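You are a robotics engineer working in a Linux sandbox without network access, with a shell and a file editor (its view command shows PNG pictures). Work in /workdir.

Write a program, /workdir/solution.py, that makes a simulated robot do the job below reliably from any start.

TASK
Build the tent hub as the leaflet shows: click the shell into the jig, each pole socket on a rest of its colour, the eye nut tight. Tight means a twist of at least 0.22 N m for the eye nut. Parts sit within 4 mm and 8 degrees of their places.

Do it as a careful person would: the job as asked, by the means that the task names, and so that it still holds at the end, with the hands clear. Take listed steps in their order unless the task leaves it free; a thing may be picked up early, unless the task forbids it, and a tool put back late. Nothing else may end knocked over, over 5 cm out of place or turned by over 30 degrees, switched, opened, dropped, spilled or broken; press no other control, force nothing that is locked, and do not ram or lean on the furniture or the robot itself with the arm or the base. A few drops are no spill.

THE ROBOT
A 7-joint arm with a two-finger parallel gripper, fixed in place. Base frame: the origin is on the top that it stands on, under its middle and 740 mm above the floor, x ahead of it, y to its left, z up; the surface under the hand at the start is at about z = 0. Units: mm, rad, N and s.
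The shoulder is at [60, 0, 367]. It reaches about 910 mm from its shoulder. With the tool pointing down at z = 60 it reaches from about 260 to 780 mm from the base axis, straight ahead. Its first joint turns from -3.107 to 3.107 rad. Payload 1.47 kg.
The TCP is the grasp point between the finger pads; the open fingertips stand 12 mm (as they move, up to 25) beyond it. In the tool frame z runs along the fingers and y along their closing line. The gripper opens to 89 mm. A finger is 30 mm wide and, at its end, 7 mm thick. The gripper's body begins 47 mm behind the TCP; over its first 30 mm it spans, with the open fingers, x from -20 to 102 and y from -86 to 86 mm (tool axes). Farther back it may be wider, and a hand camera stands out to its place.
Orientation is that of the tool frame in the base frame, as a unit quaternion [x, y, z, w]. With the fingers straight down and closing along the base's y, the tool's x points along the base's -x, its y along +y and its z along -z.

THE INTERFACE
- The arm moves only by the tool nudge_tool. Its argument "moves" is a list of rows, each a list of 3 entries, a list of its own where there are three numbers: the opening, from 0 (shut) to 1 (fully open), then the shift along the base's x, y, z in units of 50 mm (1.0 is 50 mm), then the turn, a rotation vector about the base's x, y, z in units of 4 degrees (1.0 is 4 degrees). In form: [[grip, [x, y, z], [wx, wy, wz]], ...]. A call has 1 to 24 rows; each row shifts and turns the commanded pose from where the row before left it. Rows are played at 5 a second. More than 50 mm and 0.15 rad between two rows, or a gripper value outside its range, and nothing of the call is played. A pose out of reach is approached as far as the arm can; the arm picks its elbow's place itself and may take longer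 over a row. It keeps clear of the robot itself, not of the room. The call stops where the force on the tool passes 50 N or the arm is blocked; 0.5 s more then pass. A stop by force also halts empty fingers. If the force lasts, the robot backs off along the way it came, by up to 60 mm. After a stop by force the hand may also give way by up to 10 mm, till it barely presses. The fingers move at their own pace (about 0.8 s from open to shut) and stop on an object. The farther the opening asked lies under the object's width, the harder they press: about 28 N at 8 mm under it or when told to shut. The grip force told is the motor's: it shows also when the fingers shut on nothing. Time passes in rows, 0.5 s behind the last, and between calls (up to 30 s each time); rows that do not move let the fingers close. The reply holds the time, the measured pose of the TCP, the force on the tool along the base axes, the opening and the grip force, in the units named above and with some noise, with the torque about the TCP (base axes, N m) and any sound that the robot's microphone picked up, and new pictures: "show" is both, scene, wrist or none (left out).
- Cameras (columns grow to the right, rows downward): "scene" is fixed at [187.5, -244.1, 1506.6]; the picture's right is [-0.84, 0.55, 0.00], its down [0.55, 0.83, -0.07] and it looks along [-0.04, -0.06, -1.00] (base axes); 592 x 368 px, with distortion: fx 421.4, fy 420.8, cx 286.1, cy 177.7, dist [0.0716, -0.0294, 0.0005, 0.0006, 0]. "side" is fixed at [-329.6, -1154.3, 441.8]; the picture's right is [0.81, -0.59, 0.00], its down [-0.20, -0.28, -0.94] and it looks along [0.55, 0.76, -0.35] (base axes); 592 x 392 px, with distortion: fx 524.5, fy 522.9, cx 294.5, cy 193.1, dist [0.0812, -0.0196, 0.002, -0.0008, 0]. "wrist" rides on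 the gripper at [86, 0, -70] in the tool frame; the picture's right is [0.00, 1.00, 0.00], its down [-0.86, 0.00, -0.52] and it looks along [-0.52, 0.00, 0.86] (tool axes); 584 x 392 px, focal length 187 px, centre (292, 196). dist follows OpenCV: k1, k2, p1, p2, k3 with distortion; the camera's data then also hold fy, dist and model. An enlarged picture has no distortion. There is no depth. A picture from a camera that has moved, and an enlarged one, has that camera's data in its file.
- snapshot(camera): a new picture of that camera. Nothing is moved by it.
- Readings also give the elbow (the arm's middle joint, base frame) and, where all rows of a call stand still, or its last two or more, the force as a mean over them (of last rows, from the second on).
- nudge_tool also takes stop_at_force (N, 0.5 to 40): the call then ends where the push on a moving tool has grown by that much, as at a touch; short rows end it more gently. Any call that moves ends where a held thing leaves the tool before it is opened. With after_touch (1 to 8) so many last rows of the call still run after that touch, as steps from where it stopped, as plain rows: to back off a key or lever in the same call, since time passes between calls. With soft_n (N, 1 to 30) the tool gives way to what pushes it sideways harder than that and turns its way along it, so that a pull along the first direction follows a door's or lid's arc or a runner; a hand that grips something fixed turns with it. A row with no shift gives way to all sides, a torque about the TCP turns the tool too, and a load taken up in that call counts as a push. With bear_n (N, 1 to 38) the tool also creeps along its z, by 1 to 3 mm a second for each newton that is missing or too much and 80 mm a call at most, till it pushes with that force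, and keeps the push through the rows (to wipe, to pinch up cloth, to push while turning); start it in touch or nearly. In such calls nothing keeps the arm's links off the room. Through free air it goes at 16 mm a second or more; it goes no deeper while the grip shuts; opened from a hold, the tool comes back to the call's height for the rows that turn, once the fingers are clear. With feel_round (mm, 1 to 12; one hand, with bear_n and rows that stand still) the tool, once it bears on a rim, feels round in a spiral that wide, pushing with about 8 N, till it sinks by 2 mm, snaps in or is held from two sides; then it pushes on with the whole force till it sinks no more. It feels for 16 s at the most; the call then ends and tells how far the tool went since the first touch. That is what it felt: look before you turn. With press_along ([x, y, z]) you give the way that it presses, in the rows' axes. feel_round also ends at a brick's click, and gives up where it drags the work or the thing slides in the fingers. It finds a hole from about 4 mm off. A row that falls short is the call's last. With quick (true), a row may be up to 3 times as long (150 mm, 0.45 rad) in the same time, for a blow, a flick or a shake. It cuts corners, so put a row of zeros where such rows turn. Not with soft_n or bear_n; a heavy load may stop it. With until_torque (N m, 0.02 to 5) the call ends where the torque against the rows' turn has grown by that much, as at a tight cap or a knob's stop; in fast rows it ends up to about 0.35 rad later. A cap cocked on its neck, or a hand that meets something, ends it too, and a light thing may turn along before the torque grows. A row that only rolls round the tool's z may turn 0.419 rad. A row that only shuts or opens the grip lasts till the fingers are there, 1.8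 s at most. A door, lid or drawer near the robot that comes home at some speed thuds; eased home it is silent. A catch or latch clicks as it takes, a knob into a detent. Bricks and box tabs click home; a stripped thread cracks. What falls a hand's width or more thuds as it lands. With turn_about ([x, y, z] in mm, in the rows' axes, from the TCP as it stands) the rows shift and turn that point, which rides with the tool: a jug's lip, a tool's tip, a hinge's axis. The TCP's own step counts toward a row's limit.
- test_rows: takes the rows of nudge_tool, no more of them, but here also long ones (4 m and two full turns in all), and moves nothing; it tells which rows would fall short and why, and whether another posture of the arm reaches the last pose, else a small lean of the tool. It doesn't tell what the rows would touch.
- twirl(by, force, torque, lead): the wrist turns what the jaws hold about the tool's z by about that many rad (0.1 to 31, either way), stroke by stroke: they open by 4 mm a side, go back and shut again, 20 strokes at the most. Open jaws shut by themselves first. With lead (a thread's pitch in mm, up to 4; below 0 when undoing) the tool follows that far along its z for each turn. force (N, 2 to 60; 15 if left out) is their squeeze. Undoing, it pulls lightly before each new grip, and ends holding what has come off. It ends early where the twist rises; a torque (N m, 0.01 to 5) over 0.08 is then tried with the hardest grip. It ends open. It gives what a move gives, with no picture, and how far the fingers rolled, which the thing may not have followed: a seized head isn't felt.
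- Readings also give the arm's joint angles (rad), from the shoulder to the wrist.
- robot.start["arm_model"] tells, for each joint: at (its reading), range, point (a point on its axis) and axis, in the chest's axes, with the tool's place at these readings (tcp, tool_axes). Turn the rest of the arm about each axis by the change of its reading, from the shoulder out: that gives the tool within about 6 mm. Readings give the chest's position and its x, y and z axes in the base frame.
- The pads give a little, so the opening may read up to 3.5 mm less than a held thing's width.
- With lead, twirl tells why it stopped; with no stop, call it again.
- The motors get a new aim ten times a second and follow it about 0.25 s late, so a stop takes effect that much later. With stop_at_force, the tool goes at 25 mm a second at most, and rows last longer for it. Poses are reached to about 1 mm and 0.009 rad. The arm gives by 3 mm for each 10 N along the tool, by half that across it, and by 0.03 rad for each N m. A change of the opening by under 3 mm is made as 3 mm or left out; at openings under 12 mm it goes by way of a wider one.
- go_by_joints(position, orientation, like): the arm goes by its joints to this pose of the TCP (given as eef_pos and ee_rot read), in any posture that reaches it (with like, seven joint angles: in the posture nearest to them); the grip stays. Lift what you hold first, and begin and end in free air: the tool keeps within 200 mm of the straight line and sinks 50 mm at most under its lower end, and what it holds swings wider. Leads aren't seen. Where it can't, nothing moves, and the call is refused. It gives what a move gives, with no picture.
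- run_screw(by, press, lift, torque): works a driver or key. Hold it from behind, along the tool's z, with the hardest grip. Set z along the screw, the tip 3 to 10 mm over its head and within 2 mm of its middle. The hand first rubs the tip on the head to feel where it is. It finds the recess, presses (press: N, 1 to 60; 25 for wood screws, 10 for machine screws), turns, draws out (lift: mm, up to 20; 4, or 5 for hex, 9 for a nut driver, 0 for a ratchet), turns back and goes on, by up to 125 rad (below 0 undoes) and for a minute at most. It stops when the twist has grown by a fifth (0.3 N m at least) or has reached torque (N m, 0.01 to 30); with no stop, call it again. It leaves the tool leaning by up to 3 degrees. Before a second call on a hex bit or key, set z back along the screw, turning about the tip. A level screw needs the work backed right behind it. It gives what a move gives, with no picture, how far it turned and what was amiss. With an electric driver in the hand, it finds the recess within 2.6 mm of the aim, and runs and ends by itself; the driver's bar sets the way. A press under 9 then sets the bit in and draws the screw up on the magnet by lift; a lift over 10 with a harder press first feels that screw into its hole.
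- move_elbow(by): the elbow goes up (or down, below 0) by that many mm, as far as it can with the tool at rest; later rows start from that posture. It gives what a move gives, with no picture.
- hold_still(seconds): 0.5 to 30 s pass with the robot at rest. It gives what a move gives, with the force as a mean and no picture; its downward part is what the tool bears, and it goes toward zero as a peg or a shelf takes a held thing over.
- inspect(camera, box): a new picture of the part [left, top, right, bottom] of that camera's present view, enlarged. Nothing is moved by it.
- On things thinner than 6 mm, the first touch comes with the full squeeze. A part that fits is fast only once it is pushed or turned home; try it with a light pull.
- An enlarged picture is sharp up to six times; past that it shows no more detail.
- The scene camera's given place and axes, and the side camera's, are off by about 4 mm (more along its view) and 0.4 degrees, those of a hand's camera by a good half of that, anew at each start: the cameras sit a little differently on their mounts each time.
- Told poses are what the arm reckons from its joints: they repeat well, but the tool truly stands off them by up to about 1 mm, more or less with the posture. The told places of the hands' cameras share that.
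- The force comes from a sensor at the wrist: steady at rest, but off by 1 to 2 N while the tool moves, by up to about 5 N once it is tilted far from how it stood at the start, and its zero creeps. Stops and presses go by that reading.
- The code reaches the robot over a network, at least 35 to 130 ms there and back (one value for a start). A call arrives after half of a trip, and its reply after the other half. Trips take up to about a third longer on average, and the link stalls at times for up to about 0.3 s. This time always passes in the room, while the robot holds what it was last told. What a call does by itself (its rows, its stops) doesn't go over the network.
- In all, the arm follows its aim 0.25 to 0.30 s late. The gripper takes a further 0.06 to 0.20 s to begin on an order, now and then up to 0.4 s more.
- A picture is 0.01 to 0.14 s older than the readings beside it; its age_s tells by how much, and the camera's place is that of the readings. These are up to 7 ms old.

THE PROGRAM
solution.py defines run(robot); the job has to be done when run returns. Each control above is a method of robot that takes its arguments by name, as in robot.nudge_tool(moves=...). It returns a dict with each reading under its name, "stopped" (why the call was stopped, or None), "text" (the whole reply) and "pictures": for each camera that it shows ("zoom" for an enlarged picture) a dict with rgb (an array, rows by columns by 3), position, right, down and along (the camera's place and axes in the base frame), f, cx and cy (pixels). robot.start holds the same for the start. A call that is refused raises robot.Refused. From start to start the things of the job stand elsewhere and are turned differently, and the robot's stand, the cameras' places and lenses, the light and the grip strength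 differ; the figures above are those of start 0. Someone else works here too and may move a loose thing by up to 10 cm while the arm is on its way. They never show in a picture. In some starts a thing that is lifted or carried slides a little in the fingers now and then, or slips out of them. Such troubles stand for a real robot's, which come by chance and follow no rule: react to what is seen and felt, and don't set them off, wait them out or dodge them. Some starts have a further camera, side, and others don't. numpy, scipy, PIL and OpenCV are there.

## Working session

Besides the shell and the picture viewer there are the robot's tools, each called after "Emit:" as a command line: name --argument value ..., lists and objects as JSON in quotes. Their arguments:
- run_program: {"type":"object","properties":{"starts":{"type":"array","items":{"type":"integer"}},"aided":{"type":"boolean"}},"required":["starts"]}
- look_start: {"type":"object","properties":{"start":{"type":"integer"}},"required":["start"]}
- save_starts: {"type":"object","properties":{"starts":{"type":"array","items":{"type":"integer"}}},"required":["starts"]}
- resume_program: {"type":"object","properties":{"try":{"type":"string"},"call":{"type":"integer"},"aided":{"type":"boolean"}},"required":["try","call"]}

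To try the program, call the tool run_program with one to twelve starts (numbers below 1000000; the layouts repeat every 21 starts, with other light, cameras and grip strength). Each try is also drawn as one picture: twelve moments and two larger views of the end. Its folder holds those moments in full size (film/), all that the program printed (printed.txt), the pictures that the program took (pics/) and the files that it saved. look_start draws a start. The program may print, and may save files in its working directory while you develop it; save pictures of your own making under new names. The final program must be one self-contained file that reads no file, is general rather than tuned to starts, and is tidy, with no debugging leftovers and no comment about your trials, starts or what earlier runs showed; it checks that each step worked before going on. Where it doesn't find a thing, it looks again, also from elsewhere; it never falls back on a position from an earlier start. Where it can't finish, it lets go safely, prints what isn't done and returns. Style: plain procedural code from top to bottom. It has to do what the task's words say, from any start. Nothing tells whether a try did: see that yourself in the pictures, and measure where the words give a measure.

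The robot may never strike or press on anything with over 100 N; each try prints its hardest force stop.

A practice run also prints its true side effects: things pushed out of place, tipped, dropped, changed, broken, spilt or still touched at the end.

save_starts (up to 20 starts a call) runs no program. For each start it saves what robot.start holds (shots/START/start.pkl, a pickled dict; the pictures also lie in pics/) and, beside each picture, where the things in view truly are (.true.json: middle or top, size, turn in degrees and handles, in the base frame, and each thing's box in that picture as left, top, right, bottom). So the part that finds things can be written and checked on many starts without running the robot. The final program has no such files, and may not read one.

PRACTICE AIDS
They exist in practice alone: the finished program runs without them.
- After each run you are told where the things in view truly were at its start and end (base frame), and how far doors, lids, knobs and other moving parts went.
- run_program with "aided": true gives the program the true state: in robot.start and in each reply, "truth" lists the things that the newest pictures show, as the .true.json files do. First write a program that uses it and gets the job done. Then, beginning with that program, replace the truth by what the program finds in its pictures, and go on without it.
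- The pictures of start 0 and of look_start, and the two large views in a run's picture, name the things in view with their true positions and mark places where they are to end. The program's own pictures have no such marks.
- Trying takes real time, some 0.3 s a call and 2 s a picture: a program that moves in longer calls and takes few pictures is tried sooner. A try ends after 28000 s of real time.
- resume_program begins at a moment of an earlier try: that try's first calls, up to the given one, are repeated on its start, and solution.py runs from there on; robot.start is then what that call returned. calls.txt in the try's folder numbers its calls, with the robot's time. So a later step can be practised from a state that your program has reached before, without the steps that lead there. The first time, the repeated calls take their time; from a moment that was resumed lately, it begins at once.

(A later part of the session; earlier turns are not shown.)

```bash
cd /workdir/dev; cat p5_move.py p4_plan.py
```

```text
# ---------------------------------------------------------------- moving and looking

WRIST_CAMERA = (85.7, 0, -69.8)


def note(reply):
    tool = frame(reply['eef_pos'] + state['bias'], Rotation.from_quat(reply['ee_rot']).as_rotvec())
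    state.update(reply=reply, tool=tool, joints=np.array(reply['joint angles']), width=reply['gripper_width'])
    if reply['stopped']:
        state['aim'] = tool
    return reply


def move(robot, poses, step=30, swing=0.12, **options):
    """Go through the poses in straight rows. Tells whether the arm got through unstopped."""
    rows = []
    for pose in poses:
        shift, turn = gap(state['aim'], pose)
        count = int(np.ceil(max(np.linalg.norm(shift) / step, np.linalg.norm(turn) / swing) - 1e-3))
        places = np.linspace(state['aim'][:3, 3], pose[:3, 3], count + 1).round(1)  # the arm takes steps of 0.1 mm
        rows += [[state['opening'] / 89, (way / 50).tolist(), (turn / count / 4 / DEG).tolist()] for way in np.diff(places, axis=0)]
        state['aim'] = pose
    return not any(note(robot.nudge_tool(moves=rows[i:i + 24], **options))['stopped'] for i in range(0, len(rows), 24))


def stay(robot, count=1, **options):
    return note(robot.nudge_tool(moves=[[state['opening'] / 89, [0, 0, 0], [0, 0, 0]]] * count, **options))


def set_opening(robot, opening):
    state['opening'] = float(np.clip(opening, 0, 89))
    stay(robot)


def lift(robot, height, **options):
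    return move(robot, [moved(state['aim'], height * Z)], **options)


def settle(robot, pose, point):
    """Correct small lags of the joints, so that the point, which rides with the tool, is over its place."""
    local = put(inv(pose), point)
    for _ in range(3):
        miss = point - put(state['tool'], local)
        if np.hypot(*miss[:2]) < 0.5 or not move(robot, [moved(state['aim'], 0.6 * miss * [1, 1, 0])]):
            return


def travel(robot, goal, joints=None):
    """Go to the goal round everything that is known. Tells whether the tool got there."""
    held = state['held']
    load = put(inv(state['grip']), corners_of(held['name'])) if held else np.zeros((1, 3))
    way = route(goal, postures(goal[None])[0][0] if joints is None else joints, load)
    if way is None:
        state['refused'].append(goal)
        return False
    up, legs, down = way
    if np.abs(up[-1] - state['tool']).max() > 2 and not move(robot, up):
        return False
    for pose, angles in legs:
        try:
            note(robot.go_by_joints(position=(pose[:3, 3] - state['bias']).tolist(), like=angles.tolist(),
                                    orientation=Rotation.from_matrix(pose[:3, :3]).as_quat().tolist()))
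        except robot.Refused:
            state['refused'].append(goal)
            return False
        if state['reply']['stopped']:
            return False
        state['aim'] = pose
    return move(robot, down)


def camera_view(camera):
    """Where a camera is now, as a view without a picture."""
    picture = state['cameras'][camera]
    pose = state['tool'] @ state['mount'] if camera == 'wrist' else axes_of(picture)
    return dict(pose=pose @ state['fix'][camera], f=picture['f'], centre=np.array([picture['cx'], picture['cy']]),
                size=np.array(picture['rgb'].shape[1::-1]), screens=[])


def take(robot, camera, centre, zoom):
    """An enlarged view round a pixel of the camera."""
    size = camera_view(camera)['size']
    half = size / 2 / np.clip(zoom, 1, 6)
    centre = np.clip(centre, half, size - half)
    picture = robot.inspect(camera=camera, box=np.round([*(centre - half), *(centre + half)]).tolist())['pictures']['zoom']
    screens = [(MODELS[t['name']]['shape'], t['pose']) for t in things_named('leaflet') + things_named('stand')]
    return view_of(picture, axes_of(picture) @ state['fix'][camera], screens + [(hand_shape(state['width'])[1:], state['tool'])])


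def look(robot, points, margin, camera='wrist'):
    """A view that holds the points and a margin round them."""
    whole = camera_view(camera)
    pixels = project(whole, points)
    span = np.ptp(pixels, axis=0) + 2 * margin / pixel_size(whole, points.mean(0))
    return take(robot, camera, (pixels.min(0) + pixels.max(0)) / 2, (whole['size'] / span).min())


# ---------------------------------------------------------------- the arm's reach and the room around it

SHOULDER = np.array([60.0, 0, 0])
state = {}


def frames(places, turns):
    poses = np.tile(np.eye(4), (len(turns), 1, 1))
    poses[:, :3, :3] = Rotation.from_rotvec(turns).as_matrix()
    poses[:, :3, 3] = places
    return poses


def put_all(poses, points):
    return points @ poses[:, :3, :3].transpose(0, 2, 1) + poses[:, None, :3, 3]


def arm_at(joints):
    """For rows of joint angles: the tool's pose, and a point on each joint's axis and its direction."""
    arm, pose, points, axes = state['arm'], np.tile(state['chest'], (len(joints), 1, 1)), [], []
    for angles, at, point, axis in zip(joints.T, arm['at'], arm['point'], arm['axis']):
        points.append(pose[:, :3, :3] @ point + pose[:, :3, 3])
        axes.append(pose[:, :3, :3] @ axis)
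        pose = pose @ frames(point, np.outer(angles - at, axis)) @ frame(-np.array(point))
    tool = frame(arm['tcp'], Rotation.from_matrix(np.transpose(arm['tool_axes'])).as_rotvec())
    return pose @ tool, np.stack(points, 1), np.stack(axes, 1)


def postures(poses, seeds=None):
    """Joint angles for tool poses, and a cost for each: high near the limits, infinite out of reach."""
    low, high = np.transpose(state['arm']['range'])
    joints = np.zeros((len(poses), 7)) + ([0, 0.4, 0, 2.1, 0, 0.6, 0] if seeds is None else seeds)
    if seeds is None:
        joints[:, 0] = heading((poses[:, :3, 3] - 200 * poses[:, :3, 2] - SHOULDER).T)
        joints[:, 6] = np.angle(np.exp(1j * (joints[:, 0] - heading(poses[:, :3, 1].T) - np.pi / 2)))
    for turn in range(30):
        tool, points, axes = arm_at(joints)
        error = np.hstack([(poses[:, :3, 3] - tool[:, :3, 3]) / 300,
                           Rotation.from_matrix(poses[:, :3, :3] @ tool[:, :3, :3].transpose(0, 2, 1)).as_rotvec()])
        slopes = np.dstack([np.cross(axes, tool[:, None, :3, 3] - points) / 300, axes])
        square = slopes.transpose(0, 2, 1) @ slopes
        pull = -joints * [0, 0, 0.2, 0, 0.2, 0, 0] * (turn < 20 and seeds is None)
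        rest = error[..., None] - slopes.transpose(0, 2, 1) @ pull[..., None]
        step = pull + (slopes @ np.linalg.solve(square + 0.002 * np.eye(6), rest))[..., 0]
        joints = np.clip(joints + step / np.maximum(np.abs(step).max(1, keepdims=True) / 0.4, 1), low + 0.08, high - 0.08)
    strain = np.column_stack([-0.6 - joints[:, 1], 0.9 - joints[:, 3], joints[:, 3] - 2.75, np.abs(joints[:, 4]) - 1,
                              np.abs(joints[:, 2]) - 0.35, 0.3 * (np.abs(joints[:, 6]) - 1.6),
                              8 * (0.1 - np.linalg.eigvalsh(square)[:, 0].clip(0) ** 0.5)])
    return joints, np.where(np.abs(error).max(1) < 0.002, ((strain.clip(0) / 0.3) ** 2).sum(1), np.inf)


def room_near(centre, cell, things):
    """For each of some heights, a map of the level distance to whatever stands higher."""
    origin = centre[:2] - 256 * cell
    solids = [put(t['pose'], s['corners']) for t in things for s in MODELS[t['name']]['shape']]
    solids = [c for c in solids if np.all(c[:, :2].max(0) > origin) and np.all(c[:, :2].min(0) < origin + 512 * cell)]
    levels = np.unique([0, *range(20, 280, 30), *(np.ceil(c[:, 2].max() * 2 - 0.01) / 2 for c in solids)]).clip(0)
    maps = [np.zeros((512, 512), np.float32)]
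    for level in levels:
        free = np.ones((512, 512), np.uint8)
        for corners in solids:
            above = corners[:, 2] > level + 0.01
            if above.any():
                high, low = corners[above, None], corners[~above]
                cut = low + (level - low[:, 2:]) / (high[..., 2:] - low[:, 2:]) * (high - low)
                points = np.vstack([corners[above], cut.reshape(-1, 3)])[:, :2]
                cv2.fillConvexPoly(free, cv2.convexHull(np.int32(np.round((points - origin) / cell))), 0)
        maps.append(cv2.distanceTransform(free, cv2.DIST_L2, 3).clip(0, 999) * cell)
    return dict(origin=origin, cell=cell, levels=levels, maps=np.array(maps))


def clearance(room, points, margins):
    """For each row of points, the least room to the side beyond their margins (below 0: blocked)."""
    column, row = np.moveaxis(np.round((points[..., :2] - room['origin']) / room['cell']).astype(int).clip(0, 511), -1, 0)
    return (room['maps'][np.searchsorted(room['levels'], points[..., 2] - margins), row, column] - margins).min(-1)


def hand_clearance(room, poses, width, spare=0):
    points = []
    for s in hand_shape(width):
        points += [np.linspace(a, b, 10) for a, b in s['lines']]
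        points += [(s['corners'] + s['corners'][:, None]).reshape(-1, 3) / 2]
    points = np.unique(np.vstack(points).round(1), axis=0)
    margins = 1 + spare + 0.07 * (fingertip(width) - points[:, 2])
    return clearance(room, put_all(poses, points), margins)


def arm_clearance(joints):
    """The room between the forearm or wrist and the table, the leaflet or what stands on the jig."""
    points = arm_at(joints)[1]
    points = np.concatenate([np.linspace(points[:, a], points[:, b], 7, axis=1) for a, b in ((3, 5), (5, 6))], axis=1)
    room = points[..., 2] - 25
    for thing in state['things']:
        if thing['name'] in ('leaflet', 'shell'):
            room = np.minimum(room, depth(MODELS[thing['name']]['shape'], put(inv(thing['pose']), points)))
    return room.min(1) - 70


def outward(place):
    return unit((place - SHOULDER) * [1, 1, 0])


def radius(places):
    return np.linalg.norm((places - SHOULDER)[..., :2], axis=-1)


def things_named(name):
    return [t for t in state['things'] if t['name'] == name]


def others(thing):
    return [t for t in state['things'] if t is not thing]


def rated(poses, costs, room, width):
    """Tool poses that are clear and in reach, as (cost, index, joints), the cheapest first."""
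    free = hand_clearance(room, poses, width)
    costs = costs + np.where(free < 0, np.inf, 3 / (1 + free.clip(0) / 1.5))
    for refused in state['refused']:
        costs[np.abs((poses - refused)[:, :3] / [0.15, 0.15, 0.15, 70]).max((1, 2)) < 1] = np.inf
    keep = np.flatnonzero(np.isfinite(costs))
    if not len(keep):
        return []
    joints, strain = postures(poses[keep])
    costs = costs[keep] + strain + np.where(arm_clearance(joints) < 0, np.inf, 0)
    return [(costs[i], keep[i], joints[i]) for i in np.argsort(costs) if np.isfinite(costs[i])]


def legs_between(ends, angles):
    """Poses and joint angles from one end to the other, so close that the tool keeps its height between them."""
    bow = np.abs(arm_at(angles.mean(0)[None])[0][0] - ends.mean(0))[:3, 3] @ [0.15, 0.15, 1]
    angles = np.linspace(*angles, int(np.sqrt(bow / 35)) + 2)
    poses = arm_at(angles)[0]
    poses[:, 2, 3] = np.linspace(*ends[:, 2, 3], len(poses))
    poses[[0, -1]] = ends
    return poses, *postures(poses, angles)


def route(goal, joints, load):
    """The lowest way to the goal: straight up and, if need be, away from the robot, across in legs that the
    joints run, and down again. Gives the poses of these three parts. The load is points in the tool's axes."""
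    start, things = state['tool'], others(state['held'])
    room, open_room = (room_near((start[:3, 3] + goal[:3, 3]) / 2, 4, some)
                       for some in (things, [t for t in things if t['name'] != 'stand']))
    near = radius(np.array([start[:3, 3], goal[:3, 3]])) < 300
    for height in np.arange(min(start[2, 3], goal[2, 3]), 480, 15):
        raised = np.array([moved(pose, max(height - pose[2, 3], 0) * Z) for pose in (start, goal)])
        for out in (0, 70, 130) if near.any() else (0,):
            ends = np.array([moved(pose, out * close * outward(pose[:3, 3])) for pose, close in zip(raised, near)])
            angles, costs = postures(np.vstack([ends, raised]), [state['joints'], joints] * 2)
            if np.isinf(costs[1::2]).any() or np.isinf(costs[::2]).any() and (out or height > start[2, 3]):
                continue
            poses, angles, costs = legs_between(ends, angles[:2])
            path = np.vstack([np.linspace(a, b, 40) for a, b in zip(angles, angles[1:])])
            across, slides = arm_at(path)[0], np.vstack(np.linspace(raised, ends, 12))
            rise, slid, carried = (put_all(tools, load) for tools in (np.linspace(start, raised[0], 10), slides, across))
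            if np.isfinite(costs[1:]).all() and min(
                    hand_clearance(room, across, state['width'], 10).min(), arm_clearance(path).min(),
                    hand_clearance(room, slides, state['width'], -3).min(), clearance(open_room, slid, 5).min(),
                    clearance(room, carried, 14).min(), depth(MODELS['stand']['shape'], np.vstack([rise, slid])).min() - 3) > 0:
                return [raised[0], ends[0]], list(zip(poses[1:], angles[1:])), [raised[1], goal]
    return None


# ---------------------------------------------------------------- choosing grips and places

# Width between the pads, height of the grip on the part, and how far below that the fingers may reach.
GRIPS = {'shell': (13.8, 42, 9), 'buffer ring': (36, 13, 4.5), 'cover': (38, 12, 6), 'washer': (29.8, 5.5, 4),
         'red socket': (17.8, 9, 7), 'blue socket': (17.8, 9, 7), 'eye nut': (38.8, 32, 5.8), 'standing nut': (8, 32, 11)}


def kind_of(thing):
    return 'standing nut' if thing['name'] == 'eye nut' and thing['pose'][2, 2] > 0.9 else thing['name']


def grip_at(point, closing, pitch, width, opening, below):
    """The tool's pose with the pads' lowest corner so far below the point, and a cost for how little
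    of the pads bears on the part."""
    down = unit(np.cross(closing, np.cross(-Z, closing)))
    along = np.cos(pitch) * down + np.sin(pitch) * np.cross(closing, down)
    side = np.cross(closing, along)
    below -= (opening / 2 + 7) * abs(closing[2])
    inset = min(15.5, below / (2 * abs(side[2]) + 1e-6))
    deep = (below - inset * abs(side[2])) / max(-along[2], 0.1)
    pose = np.eye(4)
    pose[:3] = np.column_stack([side, closing, along,
                                point + np.sign(side[2]) * (15.5 - inset) * side - (fingertip(width) - deep) * along])
    return pose, (12 / deep + 6 / inset + 3 * (1 + along[2]) if deep > 1.8 else np.inf)


def grips_on(thing, opening):
    """All the ways to take a part where it lies: tool poses and their costs."""
    name, pose = kind_of(thing), thing['pose']
    width, height, below = GRIPS[name]
    pitches = np.arange(-42, 43, 7) * DEG
    if 'socket' in name:
        level = unit(np.cross(pose[:3, 2], Z))
        grips = [(put(pose, at * Z), side * put(frame(turn=roll * DEG * pose[:3, 2]), level), pitch, 0.1 * abs(at - 6))
                 for at in (-8, -1, 5, 10, 22, 34, 45) for side in (-1, 1) for roll in (-10, -5, 0, 5, 10) for pitch in pitches]
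    elif name == 'eye nut':
        grips = [(put(pose, height * Z), side * pose[:3, 0], pitch, 0) for side in (-1, 1) for pitch in np.arange(-64, 65, 4) * DEG]
    elif name == 'standing nut':
        grips = [(put(pose, height * Z), side * pose[:3, 1], pitch, 3 * abs(pitch)) for side in (-1, 1) for pitch in pitches]
    else:
        grips = [(put(pose, height * Z), pose[:3, :3] @ way, pitch, 0) for way in around(np.arange(36) * 10 * DEG) for pitch in pitches]
    poses, costs = zip(*(grip_at(*grip[:3], width, opening, below) for grip in grips))
    return np.array(poses), np.array(costs) + [grip[3] for grip in grips]


def seats_for(name):
    """The poses in which the part is in its place on the jig."""
    jig = things_named('jig')[0]['pose']
    if 'socket' not in name:
        return [jig @ frame({'shell': 4.2, 'buffer ring': 18.2, 'cover': 36.2, 'washer': 53.7, 'eye nut': 61.4}[name] * Z)]
    seats = [jig @ frame(turn=angle * Z) @ frame([69, 0, 26], 91.5 * DEG * Y)
             for angle, colour in zip(SIXTHS, state['rests']) if colour == name]
    return [seat for seat in seats if all(np.linalg.norm((t['pose'] - seat)[:3, 3]) > 20
                                          for t in state['things'] if t.get('seated'))]


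def spun(poses, step):
    return np.array([pose @ frame(turn=angle * DEG * Z) for pose in poses for angle in range(0, 360, step)])


def free_spots(thing):
    """Places on the table, between the jig and where parts have lain, that have room around them."""
    jig = things_named('jig')[0]['pose'][:3, 3]
    spots = np.array([(jig + share * (place - jig)) * [1, 1, 0] for place in state['table'] for share in (1, 0.8, 0.6)])
    room = room_near(jig, 4, others(thing))
    free = clearance(room, spots[:, None] + 2 * Z, 0)
    cost = np.abs(radius(spots) - 490) / 60 + 150 / (free - MODELS[thing['name']]['size']).clip(1)
    return spots[np.argsort(cost)[:6]]


def targets_for(thing, errand):
    """The part's poses for an errand, their costs and the room around them. The errand is to 'seat' it,
    to 'stand' it up on the table or to 'shift' it to a free spot."""
    name = thing['name']
    if errand == 'seat':
        poses = spun(seats_for(name), {'shell': 60, 'red socket': 5, 'blue socket': 5}.get(name, 15))
        poses[:, 2, 3] += 8.5 * (name == 'buffer ring')
        return poses, np.zeros(len(poses)), room_near(poses[:, :3, 3].mean(0), 1, others(thing))
    attitudes = [(resting_pose(thing), 0)]
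    if errand == 'stand':
        attitudes = [(frame(12 * abs(np.sin(lean)) * Z, lean * X), 12 * abs(lean)) for lean in np.arange(-12, 13, 6) * DEG]
    poses, costs = map(np.array, zip(*[(frame(spot, turn * DEG * Z) @ attitude, cost + 0.3 * rank)
                                       for rank, spot in enumerate(free_spots(thing))
                                       for attitude, cost in attitudes for turn in range(0, 360, 20)]))
    if name == 'eye nut' and errand == 'shift':
        pointing = (poses[:, :3, 2] * outward(poses[:, :3, 3])).sum(1)
        costs += 20 * (1 - np.abs(pointing)) + np.abs(radius(poses[:, :3, 3]) - 520 + 90 * pointing) / 40
    return poses, costs, room_near(poses[:, :3, 3].mean(0), 2.5, others(thing))


def resting_pose(thing):
    """The part as it would rest on the table at the origin, with the same side up."""
    lying = MODELS[thing['name']]['lying']
    up = thing['pose'][2, :3]
    if 'socket' in thing['name']:
        return lying @ frame(turn=(np.pi - heading(up)) * Z)
    return lying @ frame(turn=np.pi * Z * (up @ lying[2, :3] < 0))


def set_down_choices(width, grip, targets):
    """Where the part, held with the tool at this pose in its own axes, can be let go:
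    (cost, its pose, joint angles), the best first."""
    poses, costs, room = targets
    tools = poses @ grip
    keep = np.flatnonzero((tools[:, 2, 2] < -0.3) & (np.abs(tools[:, 2, 1]) < 0.35))
    costs = costs + 6 * (1 + tools[:, 2, 2]) + 30 * tools[:, 2, 1] ** 2
    return [(cost, poses[keep[i]], joints) for cost, i, joints in rated(tools[keep], costs[keep], room, width + 7)]


def plan_pick(thing, errand):
    """The best grip on the part with which the errand can be done: (cost, tool pose, joint angles, opening)."""
    name, picks = kind_of(thing), []
    room, targets = room_near(thing['pose'][:3, 3], 1, others(thing)), targets_for(thing, errand)
    for extra, penalty in ((12, 0), (6.5, 1.5)):
        opening = GRIPS[name][0] + extra
        poses, costs = grips_on(thing, opening)
        picks += [(cost + penalty, poses[i], joints, opening) for cost, i, joints in rated(poses, costs, room, opening)]
    best, tried = (np.inf, None, None, None), []
    for cost, pose, joints, opening in sorted(picks, key=lambda pick: pick[0]):
        grip = inv(thing['pose']) @ pose
        kind = grip[:3, 1:].ravel() if name == 'eye nut' else grip[2, [0, 2, 3]]
        if cost + 0.5 > best[0]:
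            break
        if not any(np.abs(kind - other).max() < 0.03 for other in tried):
            tried.append(kind)
            choices = set_down_choices(GRIPS[name][0], grip, targets)
            if choices and cost + 0.5 * choices[0][0] < best[0]:
                best = (cost + 0.5 * choices[0][0], pose, joints, opening)
    return best


def plan_push(thing):
    """A way to slide a part that can't be gripped into the open with the shut fingers:
    (the tool's first pose, its joint angles, its last pose), or None."""
    name, pose = thing['name'], thing['pose']
    middle, core = middle_of(name, pose), put(pose, MODELS[name]['painted'])
    room, full_room = (room_near(middle, 1, things) for things in (others(thing), state['things']))
    fixed_room = room_near(middle, 1, [t for t in others(thing) if t['name'] not in GRIPS or t.get('seated')])
    turns = np.array([0, 8, -8, 180, 188, 172] if 'socket' in name else range(0, 360, 15)) * DEG
    ways = []
    for way in around(heading(pose[:3, 2]) + turns):
        track = core + np.linspace(5, 55, 8)[:, None, None] * way
        if clearance(fixed_room, track, 2).min() > 0:
            end = middle + 55 * way
            ways.append((150 / (clearance(room, track[-1] * [1, 1, 0] + 4 * Z, 0) + 15)
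                         + max(radius(end) - 650, 250 - radius(end), 0) / 15, way))
    corners = put(pose, corners_of(name))
    behind = [(height, back) for height in corners[:, 2].min() + np.array([3, 10, 14]) for back in (14, 24, 34) if height < middle[2] + 9]
    on_top = [(corners[:, 2].max() - 3, -ahead - MODELS[name]['size']) for ahead in (0, 5, 10)]
    for touches, obstacles in ((behind, full_room), (on_top, room)):
        options = []
        for (cost, way), quarter, lean, (height, back) in product(sorted(ways, key=lambda option: option[0])[:5], range(4),
                                                                  (0, -18, 18, -36, 36), touches):
            rear = middle + way * ((corners - middle) @ way).min()
            tool = (frame(turn=lean * DEG * np.cross(Z, outward(middle))) @ frame(turn=(heading(way) + quarter * np.pi / 2) * Z)
                    @ frame(turn=np.pi * X))
            tips = put(tool, [(x, y, fingertip(0)) for x in (-15.5, 15.5) for y in (-7, 7)])
            tool[:3, 3] = (rear - back * way - tips.mean(0)) * [1, 1, 0] + (height - tips[:, 2].min()) * Z
            options.append((tool, moved(tool, (max(back, 0) + 45) * way),
                            cost + abs(lean) / 15 + height / 10 + abs(back) / 20 - quarter % 2 / 2))
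        if not options:
            continue
        firsts, lasts, costs = map(np.array, zip(*options))
        for share in (0.33, 0.67, 1):
            costs[hand_clearance(fixed_room, firsts + share * (lasts - firsts), 0) < 0] = np.inf
        for _, i, joints in rated(firsts, costs, obstacles, 0):
            if np.isfinite(postures(lasts[i:i + 1], joints)[1][0]):
                return firsts[i], joints, lasts[i]
    return None
```

```bash
cd /workdir/dev; cat p6_find.py hooks.py; cat sum.sh tr.sh
```

```text
# ---------------------------------------------------------------- knowing where things are

# The parts in the leaflet's order: how many there are, and the mark above which a sighting is trusted.
PARTS = {'shell': (1, 0.36), 'buffer ring': (1, 0.6), 'red socket': (2, 0.45), 'blue socket': (4, 0.45),
         'cover': (1, 0.66), 'washer': (1, 0.57), 'eye nut': (1, 0.41)}
# How far a dropped part's axis may lean from upright, and how it may be turned about that axis (degrees).
RESTING = {'shell': ((0, 14, 28), range(0, 60, 8)), 'buffer ring': (range(0, 91, 18), [0]),
           'red socket': (range(54, 127, 12), [0]), 'blue socket': (range(54, 127, 12), [0]),
           'cover': (range(0, 41, 10), [0]), 'washer': (range(0, 91, 18), [0]), 'eye nut': ((0, 68, 86, 104, 122), (65, 90, 115))}
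FLAT = [20, 20, 0.05, 0.001, 0.001, 0.3]


def station(place, spin=0, pitch=0):
    """The tool pointing down, its camera turned by the spin from outward and raised by the pitch (degrees)."""
    return (frame(place, (heading(outward(place)) + spin * DEG) * Z) @ frame(turn=np.pi * X) @ frame(turn=pitch * DEG * Y))


def vantage(place, height, spin):
    """A pose in easy reach, over the place or near it, in which the tool points at the place."""
    spot = SHOULDER + np.clip(radius(place), 320, 600) * outward(place) + height * Z
    lean = np.cross(-Z, unit(place * [1, 1, 0] - spot))
    return moved(station(spot, spin), turn=lean)


def jig_pose():
    return things_named('jig')[0]['pose']


def grounded(places):
    """The places, set on the table, the jig or the socket rest."""
    places = places * [1, 1, 0]
    for thing in things_named('jig') + things_named('socket rest'):
        plate = MODELS[thing['name']]['shape'][:1]
        places[depth(plate, put(inv(thing['pose']), places + Z)) < 0, 2] = plate[0]['corners'][:, 2].max()
    return places


def find_jig(robot):
    """Look for the jig from above the start, then from further places. Gives its rough pose and the views."""
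    views = []
    lift(robot, max(380 - state['tool'][2, 3], 0))
    first = state['tool']
    for swing, inward in ((0, 0), (0, 1), (25, 1), (-25, 1), (55, 1), (-55, 1)):
        if inward:
            place = SHOULDER + put(frame(turn=swing * DEG * Z), 330 * outward(first[:3, 3])) + 420 * Z
            travel(robot, station(place, (heading(first[:3, 0]) - heading(outward(first[:3, 3]))) / DEG))
        views += [take(robot, camera, np.zeros(2), 1) for camera in ('scene', 'wrist')]
        fits = [fit([view], 'jig', pose, FLAT, (8, 5, 3, 2)) for view in views[-2:]
                for _, pose in search([view], 'jig', grid(800, 6) + SHOULDER, 6)]
        if fits and max(good for _, good in fits) > 0.33:
            return max(fits, key=lambda result: result[1])[0], views
    raise RuntimeError('the jig was not found')


def learn_room(robot):
    """Find the jig and the leaflet, calibrate the wrist camera on the jig and read the colours of its rests."""
    jig, views = find_jig(robot)
    centre = jig[:3, 3]
    spin = np.angle(np.exp(1j * (heading(state['tool'][:3, 0]) - heading(outward(state['tool'][:3, 3]))))) / DEG
    travel(robot, station(centre + 380 * Z, spin))
    places = grid(300, 8)
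    for spin, pitch in ((0, 18), (80, 15), (-80, 15), (150, 15)):
        travel(robot, station(centre + 380 * Z, spin, pitch))
        views += [take(robot, camera, np.zeros(2), 1) for camera in ('scene', 'wrist')]
        found = search(views[-5:], 'leaflet', centre + places[np.linalg.norm(places, axis=1) > 125], 8, facing=centre)
        leaflet = fit(views[-5:], 'leaflet', found[0][1], FLAT, (12, 8, 5, 3))[0]
        if max(quality(view, 'leaflet', leaflet) * share_seen(view, 'leaflet', leaflet) for view in views) > 0.33:
            break
    else:
        raise RuntimeError('the leaflet was not found')
    state['things'] += [dict(name='leaflet', pose=leaflet), dict(name='jig', pose=jig)]

    close = []
    for spin, pitch, height in ((0, 18, 150), (-95, 0, 130), (95, 0, 130), (0, 0, 90)):
        if travel(robot, station(centre + height * Z, spin, pitch)):
            close.append(look(robot, put(jig, corners_of('jig')), 25))
    found = search(close, 'jig', centre + grid(36, 3), 3) if len(close) > 2 else []
    if found:
        jig, state['fix']['wrist'] = calibrate(close, found[0][1])
    if not found or np.median([quality(view, 'jig', jig) for view in close]) < 0.25:
        raise RuntimeError('the jig could not be measured')
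    things_named('jig')[0]['pose'] = jig
    rests = put(jig, 104 * around(SIXTHS[:, None] + np.linspace(-0.12, 0.12, 7)) + 17 * Z)
    colours = np.sum([sample(view['rgb'], project(view, rests)) * in_sight(view, rests)[..., None] for view in close], (0, 2))
    reds = np.argsort(colours[:, 2] / colours[:, 0])[:2]
    state['rests'] = ['red socket' if i in reds else 'blue socket' for i in range(6)]


def missing():
    return [name for name, (count, _) in PARTS.items() if len(things_named(name)) < count]


def forget(thing):
    state['things'] = others(thing)
    state['lost'][thing['name']] = middle_of(thing['name'], thing['pose']) * [1, 1, 0]


def overlaps(name, pose, margin=5):
    """Whether a part at this pose would be where another one is known to be."""
    def inside(a, b):
        return np.mean(depth(MODELS[a[0]]['shape'], put(inv(a[1]) @ b[1], MODELS[b[0]]['painted'])) < margin) > 0.3
    return any(inside((t['name'], t['pose']), (name, pose)) or inside((name, pose), (t['name'], t['pose']))
               for t in state['things'] if t['name'] in PARTS)


def adopt(sightings, lowest):
    for mark, name, pose in sorted(sightings, key=lambda sighting: -sighting[0]):
        middle = middle_of(name, pose)
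        doubted = any(name == other and np.linalg.norm((middle - place)[:2]) < 15 for other, place in state['doubted'])
        if mark > lowest + 0.1 * doubted and name in missing() and not overlaps(name, pose):
            state['things'].append(dict(name=name, pose=pose))
            if abs(middle[2]) < 12 and not grounded(middle[None])[0, 2]:
                state['table'].append(middle)


def scan(view):
    """Sightings of the missing parts in a view, as (mark, name, pose)."""
    places = jig_pose()[:3, 3] + grid(640, 3)
    places = places[(radius(places) < 950) & in_sight(view, places)]
    sightings = []
    for name in missing():
        for score, pose in search([view], name, grounded(places), 3, 2 * PARTS[name][0] + 1):
            pose, good = fit([view], name, pose, [5, 5, 0.3, 0.01, 0.01, 0.3], (4, 3, 2, 1.5))
            sightings.append(((score + good) / 2 - PARTS[name][1] - max(0.85 - share_seen(view, name, pose), 0), name, pose))
    return sightings


def find_board(view):
    """Keep the best sighting of the socket rest, which is in the way of the fingers."""
    places = grid(480, 6)
    for score, pose in search([view], 'socket rest', jig_pose()[:3, 3] + places[np.linalg.norm(places, axis=1) > 170], 6):
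        pose, good = fit([view], 'socket rest', pose, FLAT, (8, 5, 3, 2))
        if (score + good) / 2 > max([0.42] + [t['mark'] for t in things_named('socket rest')]):
            state['things'] = [t for t in state['things'] if t['name'] != 'socket rest']
            state['things'].append(dict(name='socket rest', pose=pose, mark=(score + good) / 2))


def survey(robot, wanted, spin=0):
    """Look over the table patch by patch, from several places and with both cameras, till the wanted parts are found."""
    table, sightings = things_named('leaflet')[0]['pose'].copy(), []
    table[:3, 3] = jig_pose()[:3, 3]
    patches = put(table, [(x, y, 0) for x in (0, -220, 220, -440, 440) for y in (-140, 100)])
    for along, turn, camera in ((-300, 0, 'wrist'), (0, 0, 'wrist'), (300, 0, 'wrist'), (300, 0, 'scene'),
                                (-300, 90, 'scene'), (-300, 90, 'wrist'), (300, -90, 'wrist')):
        place = put(table, along * X)
        board_sure = state['surveyed'] or any(t['mark'] > 0.55 for t in things_named('socket rest'))
        if board_sure and not set(wanted) & set(missing()):
            break
        if not travel(robot, vantage(place, 360, spin + turn)):
            continue
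        if not board_sure:
            find_board(take(robot, camera, np.zeros(2), 1))
        for patch in patches:
            near = abs(put(inv(table), patch)[0] - along) < 170
            if set(wanted) & set(missing()) and in_sight(camera_view(camera), patch[None])[0] and near == (camera == 'wrist'):
                sightings += scan(look(robot, patch[None], 165, camera))
                adopt(sightings, 0)
    adopt(sightings, -0.1)
    state['surveyed'] = True


def likely_places(views, name, centre):
    """The places round the centre where a part can rest and the views show its colour and some edges."""
    places = np.vstack([centre + grid(150, 3) + height * Z for height in range(0, 84, 4)])
    room = room_near(centre, 1, state['things'])
    places = places[(places[:, 2] < 30) | (clearance(room, places[:, None] - 25 * Z, 0) < MODELS[name]['size'])]
    for thing in state['things']:
        places = places[depth(MODELS[thing['name']]['shape'], put(inv(thing['pose']), places)) > -1]
    marks = []
    for view in views:
        colour, edges = (cv2.GaussianBlur(np.float32(image), (0, 0), 6 / pixel_size(view, centre))
                         for image in (tinted(name, view['rgb']), np.linalg.norm(edge_field(view, 1), axis=-1)))
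        marks.append(map_coordinates(colour * edges, project(view, places).T[::-1], order=1))
    return places[np.argsort(-np.sqrt(marks).mean(0))[:6000]]


def any_attitudes(name):
    """The ways in which a part may have come to rest, with its middle at the origin."""
    leans, spins = RESTING[name]
    middle, step = frame(-middle_of(name, np.eye(4))), 5 / MODELS[name]['size']
    return [frame(turn=turn * Z) @ frame(turn=lean * DEG * Y) @ frame(turn=spin * DEG * Z) @ middle
            for lean in leans for spin in (spins if lean or name != 'eye nut' else range(0, 180, 12))
            for turn in np.linspace(0, 2 * np.pi, int(2 * np.pi * np.sin(lean * DEG) / step) + 1, endpoint=False)]


def locate(views, name, centre):
    """The best sighting of a part that lies anyhow near the centre, as (mark, name, pose)."""
    sightings = [(-1, name, None)]
    for view in views:
        view['screens'] += [(MODELS[t['name']]['shape'], t['pose']) for t in state['things'] if t['name'] in PARTS]
        for twin in things_named(name):
            pixels = project(view, put(twin['pose'], corners_of(name))).round().clip(-9999, 9999)
            cv2.fillConvexPoly(view['rgb'], cv2.convexHull(np.int32(pixels)), 0)
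    for _, pose in search(views, name, likely_places(views, name, centre), 3, 10, any_attitudes(name)):
        pose = fit(views, name, pose, [8, 8, 8, 0.3, 0.3, 0.3], (5, 4, 3, 3, 2, 1.5, 1))[0]
        marks = [quality(view, name, pose) * min(share_seen(view, name, pose) / 0.7, 1) for view in views]
        sunk = max(-put(pose, corners_of(name))[:, 2].min(), 0)
        if sunk < 6 and not overlaps(name, pose, 1):
            sightings.append((np.mean(marks) - PARTS[name][1], name, moved(pose, sunk * Z)))
    return max(sightings, key=lambda sighting: sighting[0])


def seek(robot, name, attempt):
    """Look for a missing part from three sides of the place where it was lost, then over the whole table."""
    place, spin = state['lost'].get(name), (0, 40, -40)[attempt % 3]
    if place is not None:
        state['opening'], views = 89, []
        for turn in (100, 0, -100):
            if travel(robot, vantage(place, 220, spin + turn)):
                stay(robot)
                views.append(look(robot, place[None], 150))
        mark, _, pose = locate(views, name, place) if len(views) > 1 else (-1, name, None)
        if mark > -0.1:
            state['things'].append(dict(name=name, pose=pose))
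            return
    survey(robot, [name], spin)


def refit(view, thing, reach):
    """The best pose of a thing near where it was, and the quality of that fit."""
    name, pose = thing['name'], thing['pose']
    starts = [pose]
    if name == 'socket rest':
        starts = [pose @ frame(x * X, turn * Z) for x in (0, -41, 41) for turn in (0, np.pi)]
    elif reach:
        starts += [p for _, p in search([view], name, grounded(middle_of(name, pose) + grid(reach, 2)), 2, 3)]
    fits = [fit([view], name, start, [5, 5, 0.05, 0.002, 0.002, 0.3], (5, 3, 2, 1.2, 0.8)) for start in starts]
    pose, good = max(fits, key=lambda result: result[1] + 0.04 * (result is fits[0]))
    if name != 'socket rest':
        loose, better = fit([view], name, pose, [5, 5, 5, 0.2, 0.2, 0.2], (5, 4, 3, 2, 1.5, 1, 0.8))
        sunk = put(loose, corners_of(name))[:, 2].min() < -2
        if better > good + (0.2 if sunk else 0.06):
            return moved(loose, -min(put(loose, corners_of(name))[:, 2].min(), 0) * Z), better
    return pose, good


def examine(robot, thing):
    """Look closely at a loose part and at its neighbours. A part that isn't there is forgotten."""
    name = thing['name']
    view = look(robot, put(thing['pose'], corners_of(name)), 40)
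    pose, good = refit(view, thing, 30)
    if good < 0.28 or share_seen(view, name, pose) < 0.4:
        state['doubted'].append((name, middle_of(name, thing['pose'])))
        forget(thing)
        return False
    thing['pose'] = pose
    for other in others(thing):
        if other['name'] in (*PARTS, 'socket rest') and not other.get('seated') and share_seen(view, other['name'], other['pose']) > 0.45:
            pose, good = refit(view, other, 0)
            if good > 0.35:
                other['pose'] = pose
    return True


def alike(pose, seat):
    return np.linalg.norm((pose - seat)[:3, 3]) < 3.5 and pose[:3, 2] @ seat[:3, 2] > np.cos(6 * DEG)


def in_place(robot, thing, seat):
    """Whether a picture shows the part in its seat."""
    name = thing['name']
    view = look(robot, put(seat, corners_of(name)), 20)
    view['screens'] += [(MODELS[t['name']]['shape'], t['pose']) for t in others(thing) if t.get('seated')]
    view['edges only'] = True
    pose, good = fit([view], name, seat, [3, 3, 0.2, 0.01, 0.01, 0.05], (4, 3, 2, 1.2, 0.8))
    return good > 0.3 and alike(pose, seat)


def examine_held(robot):
    """Measure how the held part sits in the fingers. Tells whether it was seen there."""
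    name, pose = state['held']['name'], inv(state['grip'])
    view = look(robot, put(state['tool'] @ pose, corners_of(name)), 10)
    stretch = np.diag([1, GRIPS[name][0] / state['width'] if name == 'buffer ring' else 1, 1, 1])
    view.update({'pose': stretch @ state['mount'] @ state['fix']['wrist'], 'edges only': True,
                 'screens': [(hand_shape(state['width'])[1:], stretch)]})
    snug, good = fit([view], name, pose, [0.2] * 3 + [0.005] * 3, (1.5, 1, 0.7, 0.5))
    shifts, pad = grid(15, 1.5)[:, [0, 2, 1]], (fingertip(state['width']) - 5) * Z
    starts = []
    for pitch in np.arange(-30, 31, 6) * DEG:
        turned = frame(pad, pitch * Y) @ frame(-pad) @ pose
        scores = agreement(view, name, turned, shifts, 1.5)
        starts.append((scores.max(), moved(turned, shifts[scores.argmax()])))
    slid, better = max((fit([view], name, start, [1, 0.5, 1, 0.02, 0.05, 0.05], (2.5, 1.5, 1, 0.7, 0.5))
                        for start in (pose, max(starts, key=lambda start: start[0])[1])), key=lambda result: result[1])
    if max(good, better) > 0.25:
        state['grip'] = inv(slid if better > good + 0.1 else snug)
    return max(good, better) > 0.25


# ---- development hooks
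import pickle as _pickle, time as _time, re as _re
_LOG = []
_calls = [0]
_truth = {}
_say = open('trace.txt', 'w')
def SAY(*a): print(*a, file=_say, flush=True)
def _p(pose): return '%s tilt %.1f yaw %.1f' % (pose[:3, 3].round(1), np.arccos(np.clip(abs(pose[2, 2]), 0, 1)) / DEG, heading(pose[:3, 0] if abs(pose[2,2])>.7 else pose[:3, 2]) / DEG)
_NAMES = {'hub shell': 'shell', 'hub cover': 'cover', 'thick washer': 'washer', 'red pole socket': 'red socket', 'blue pole socket': 'blue socket'}
def TRUTH():
    for t in state['things']: SAY('   thing', t['name'], _p(t['pose']), t.get('mark', ''))
def CHECKPOINT(robot, label):
    SAY('CHECKPOINT', label, 'call', _calls[0])
    _pickle.dump({k: v for k, v in state.items() if k not in ('reply', 'cameras')}, open('cp%d.pkl' % _calls[0], 'wb'))
class _Robot:
    def __init__(self, robot): self.r = robot; self.start = robot.start; self.Refused = robot.Refused
    def __getattr__(self, name):
        def call(**kw):
            _calls[0] += 1; _after()
            try: r = getattr(self.r, name)(**kw)
            except self.r.Refused as e:
                SAY(_calls[0], name, 'REFUSED', e); raise
            if 'eef_pos' in r:
                extra = [l for l in r['text'].split('\n') if not _re.match(r"time_s|eef_pos|ee_rot|contact_f|torque:|gripper_w|grasp_f|joint|elbow|chest|stopped in|truth", l)]
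                opts = {k: (np.round(v, 2) if np.ndim(v) else round(v, 2)) for k, v in kw.items() if k not in ('moves', 'position', 'orientation', 'like')}
                SAY(_calls[0], name[:5], len(kw.get('moves', [])) or '', opts or '', 't%.0f' % r['time_s'], np.array(r['eef_pos']), 'F', r['contact_force'], 'T', r['torque'][2], 'w', r['gripper_width'], r['grasp_force'],
                    np.round(r['joint angles'], 2) if name == 'go_by_joints' else '', (r['stopped'] or '')[:60], ' | '.join(extra)[:300])
            for t in r.get('truth', []) if isinstance(r.get('truth'), list) else []:
                _truth.setdefault('all', {})[(t['name'], tuple(t['centre']))] = t
            if 'truth' in r: _truth['last'] = r['truth']
            return r
        return call
def _things(): return [dict(name=t['name'], pose=t['pose'].copy(), seated=t.get('seated'), held=t is state['held']) for t in state['things']]
def _after():
    if _LOG and 'after' not in _LOG[-1]: _LOG[-1]['after'] = dict(things=_things(), grip=state.get('grip'))
_take = take
def take(robot, camera, centre, zoom):
    v = _take(robot, camera, centre, zoom)
    _LOG.append(dict(camera=camera, call=_calls[0], tool=state['tool'].copy(), width=state['width'], pose=v['pose'].copy(), fix=state['fix'][camera].copy(),
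                     f=v['f'], centre=v['centre'], joints=state['joints'], things=_things(),
                     held=state['held'] and state['held']['name'], grip=state.get('grip'), truth=_truth.get('last')))
    SAY(_calls[0], 'picture', len(_LOG) - 1, camera, 'zoom %.1f' % zoom)
    return v
def _wrap(name, before=None, after=None):
    f = globals()[name]
    def g(*a, **k):
        t0 = _time.process_time(); b = before(*a, **k) if before else None
        r = f(*a, **k)
        s = after(r, b, *a, **k) if after else ''
        if s is not None: SAY('  >', name, s, '(%.1fs)' % (_time.process_time() - t0))
        return r
    globals()[name] = g
_wrap('refit', None, lambda r, b, view, thing, reach: '%s q %.2f %s moved %s' % (thing['name'], r[1], _p(r[0]), (r[0] - thing['pose'])[:3, 3].round(1)))
_wrap('examine_held', lambda robot: inv(state['grip']), lambda r, b, robot: '%s %s %s change %s turn %s q %s' % (state['held']['name'], r, inv(state['grip'])[:3, 3].round(1), gap(b, inv(state['grip']))[0].round(1), (gap(b, inv(state['grip']))[1] / DEG).round(1), np.round(_qs[-3:], 2)))
_wrap('plan_pick', None, lambda r, b, thing, errand: '%s %s cost %.1f %s op %s' % (thing['name'], errand, r[0], r[1] is not None and _p(r[1]), r[3]))
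_wrap('route', None, lambda r, b, *a: 'NONE' if r is None else None)
_wrap('survey', None, lambda r, b, *a: 'missing %s' % missing())
_wrap('locate', None, lambda r, b, views, name, c: '%s mark %.2f %s' % (name, r[0], r[2] is not None and _p(r[2])))
_wrap('learn_room', None, lambda r, b, robot: 'jig %s fix %s %s' % (_p(jig_pose()), state['fix']['wrist'][:3, 3].round(1), state['rests']))
_wrap('in_place', None, lambda r, b, robot, thing, seat: '%s %s q %.2f off %s turn %s' % (thing['name'], r, _lastfit[1], gap(seat, _lastfit[0])[0].round(1), (gap(seat, _lastfit[0])[1] / DEG).round(1)))
_wrap('set_down', None, lambda r, b, robot, target, entry: 'left %.1f part %s target %s' % (height_over(target), _p(state['tool'] @ inv(state['grip'])), _p(target)))
_wrap('adopt', lambda s, l: list(state['things']), lambda r, b, s, l: ' | '.join('%s %s' % (t['name'], _p(t['pose'])) for t in state['things'] if not any(t is o for o in b)) + ' best left: %s' % [(round(m, 2), n, p[:3, 3].round()) for m, n, p in sorted(s, key=lambda x: -x[0]) if n in missing() and not overlaps(n, p)][:2])
_wrap('handle', lambda robot, thing, errand: CHECKPOINT(robot, 'handle ' + thing['name']), lambda *a: None)
_wrap('pick', None, lambda r, b, robot, thing, errand: '%s %s %s' % (thing['name'], errand, r))
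_wrap('plan_push', None, lambda r, b, thing: '%s %s' % (thing['name'], r and (_p(r[0]), r[2][:3, 3].round())))
_lastfit = [None, 0]; _qs = []
_fit = fit
def fit(*a):
    _lastfit[:] = _fit(*a); _qs.append(_lastfit[1]); return tuple(_lastfit)
_lastq = [0]
_quality = quality
def quality(*a):
    _lastq[0] = _quality(*a); return _lastq[0]
_run = run
def run(robot):
    np.set_printoptions(precision=2, suppress=True, linewidth=200, legacy='1.25')
    try:
        _run(_Robot(robot))
    finally:
        _pickle.dump(state.get('cameras'), open('cameras.pkl', 'wb'))
        _after()
        _pickle.dump(dict(log=_LOG, state={k: v for k, v in state.items() if k not in ('cameras', 'reply')}), open('log.pkl', 'wb'))
def RESUME(robot, path):
    state.clear(); state.update(_pickle.load(open(path, 'rb')))
    state['cameras'] = _pickle.load(open(path.rsplit('/', 1)[0] + '/cameras.pkl', 'rb'))
    _calls[0] = int(_re.findall(r'cp(\d+)', path)[-1])
    stay(robot)
#!/bin/bash
# sum.sh RUNPREFIX : only the unusual lines of each trace
for d in /workdir/runs/$1*; do echo "== $(basename $d) pictures $(grep -c ' picture ' $d/trace.txt)"
grep -E 'missing|locate|pick .* False|route NONE|REFUSED|left the|pop|crack|thud|plan_push|in_place .* False|examine_held .* False|pick .* shift|feel_round|blocked|short' $d/trace.txt | sed -E "s/\{'bear_n.*\)\}/FEEL/; s/the held thing left the tool.*/DROP/; s/ \([0-9]\.[0-9]s\)//" | uniq | cut -c1-${W:-150} | head -${N:-25}; done
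#!/bin/bash
# tr.sh RUN [from-pattern] : short trace (no plain moves)
f=$(ls -d /workdir/runs/$1*/trace.txt | head -1)
awk -v p="$2" 'p=="" || $0 ~ p {on=1} on' $f | grep -E '^  >|^CHECK|picture|stopped|heard|REFUSED|left the|^[A-Z]' | sed -E 's/ stopped in row ([0-9]+): the force on the tool changed by as much a/ TOUCH/; s/ \([0-9]\.[0-9]s\)//' | awk '/picture/ {printf "[p%s] ", $3; next} {print}' | cut -c1-${W:-200}
```

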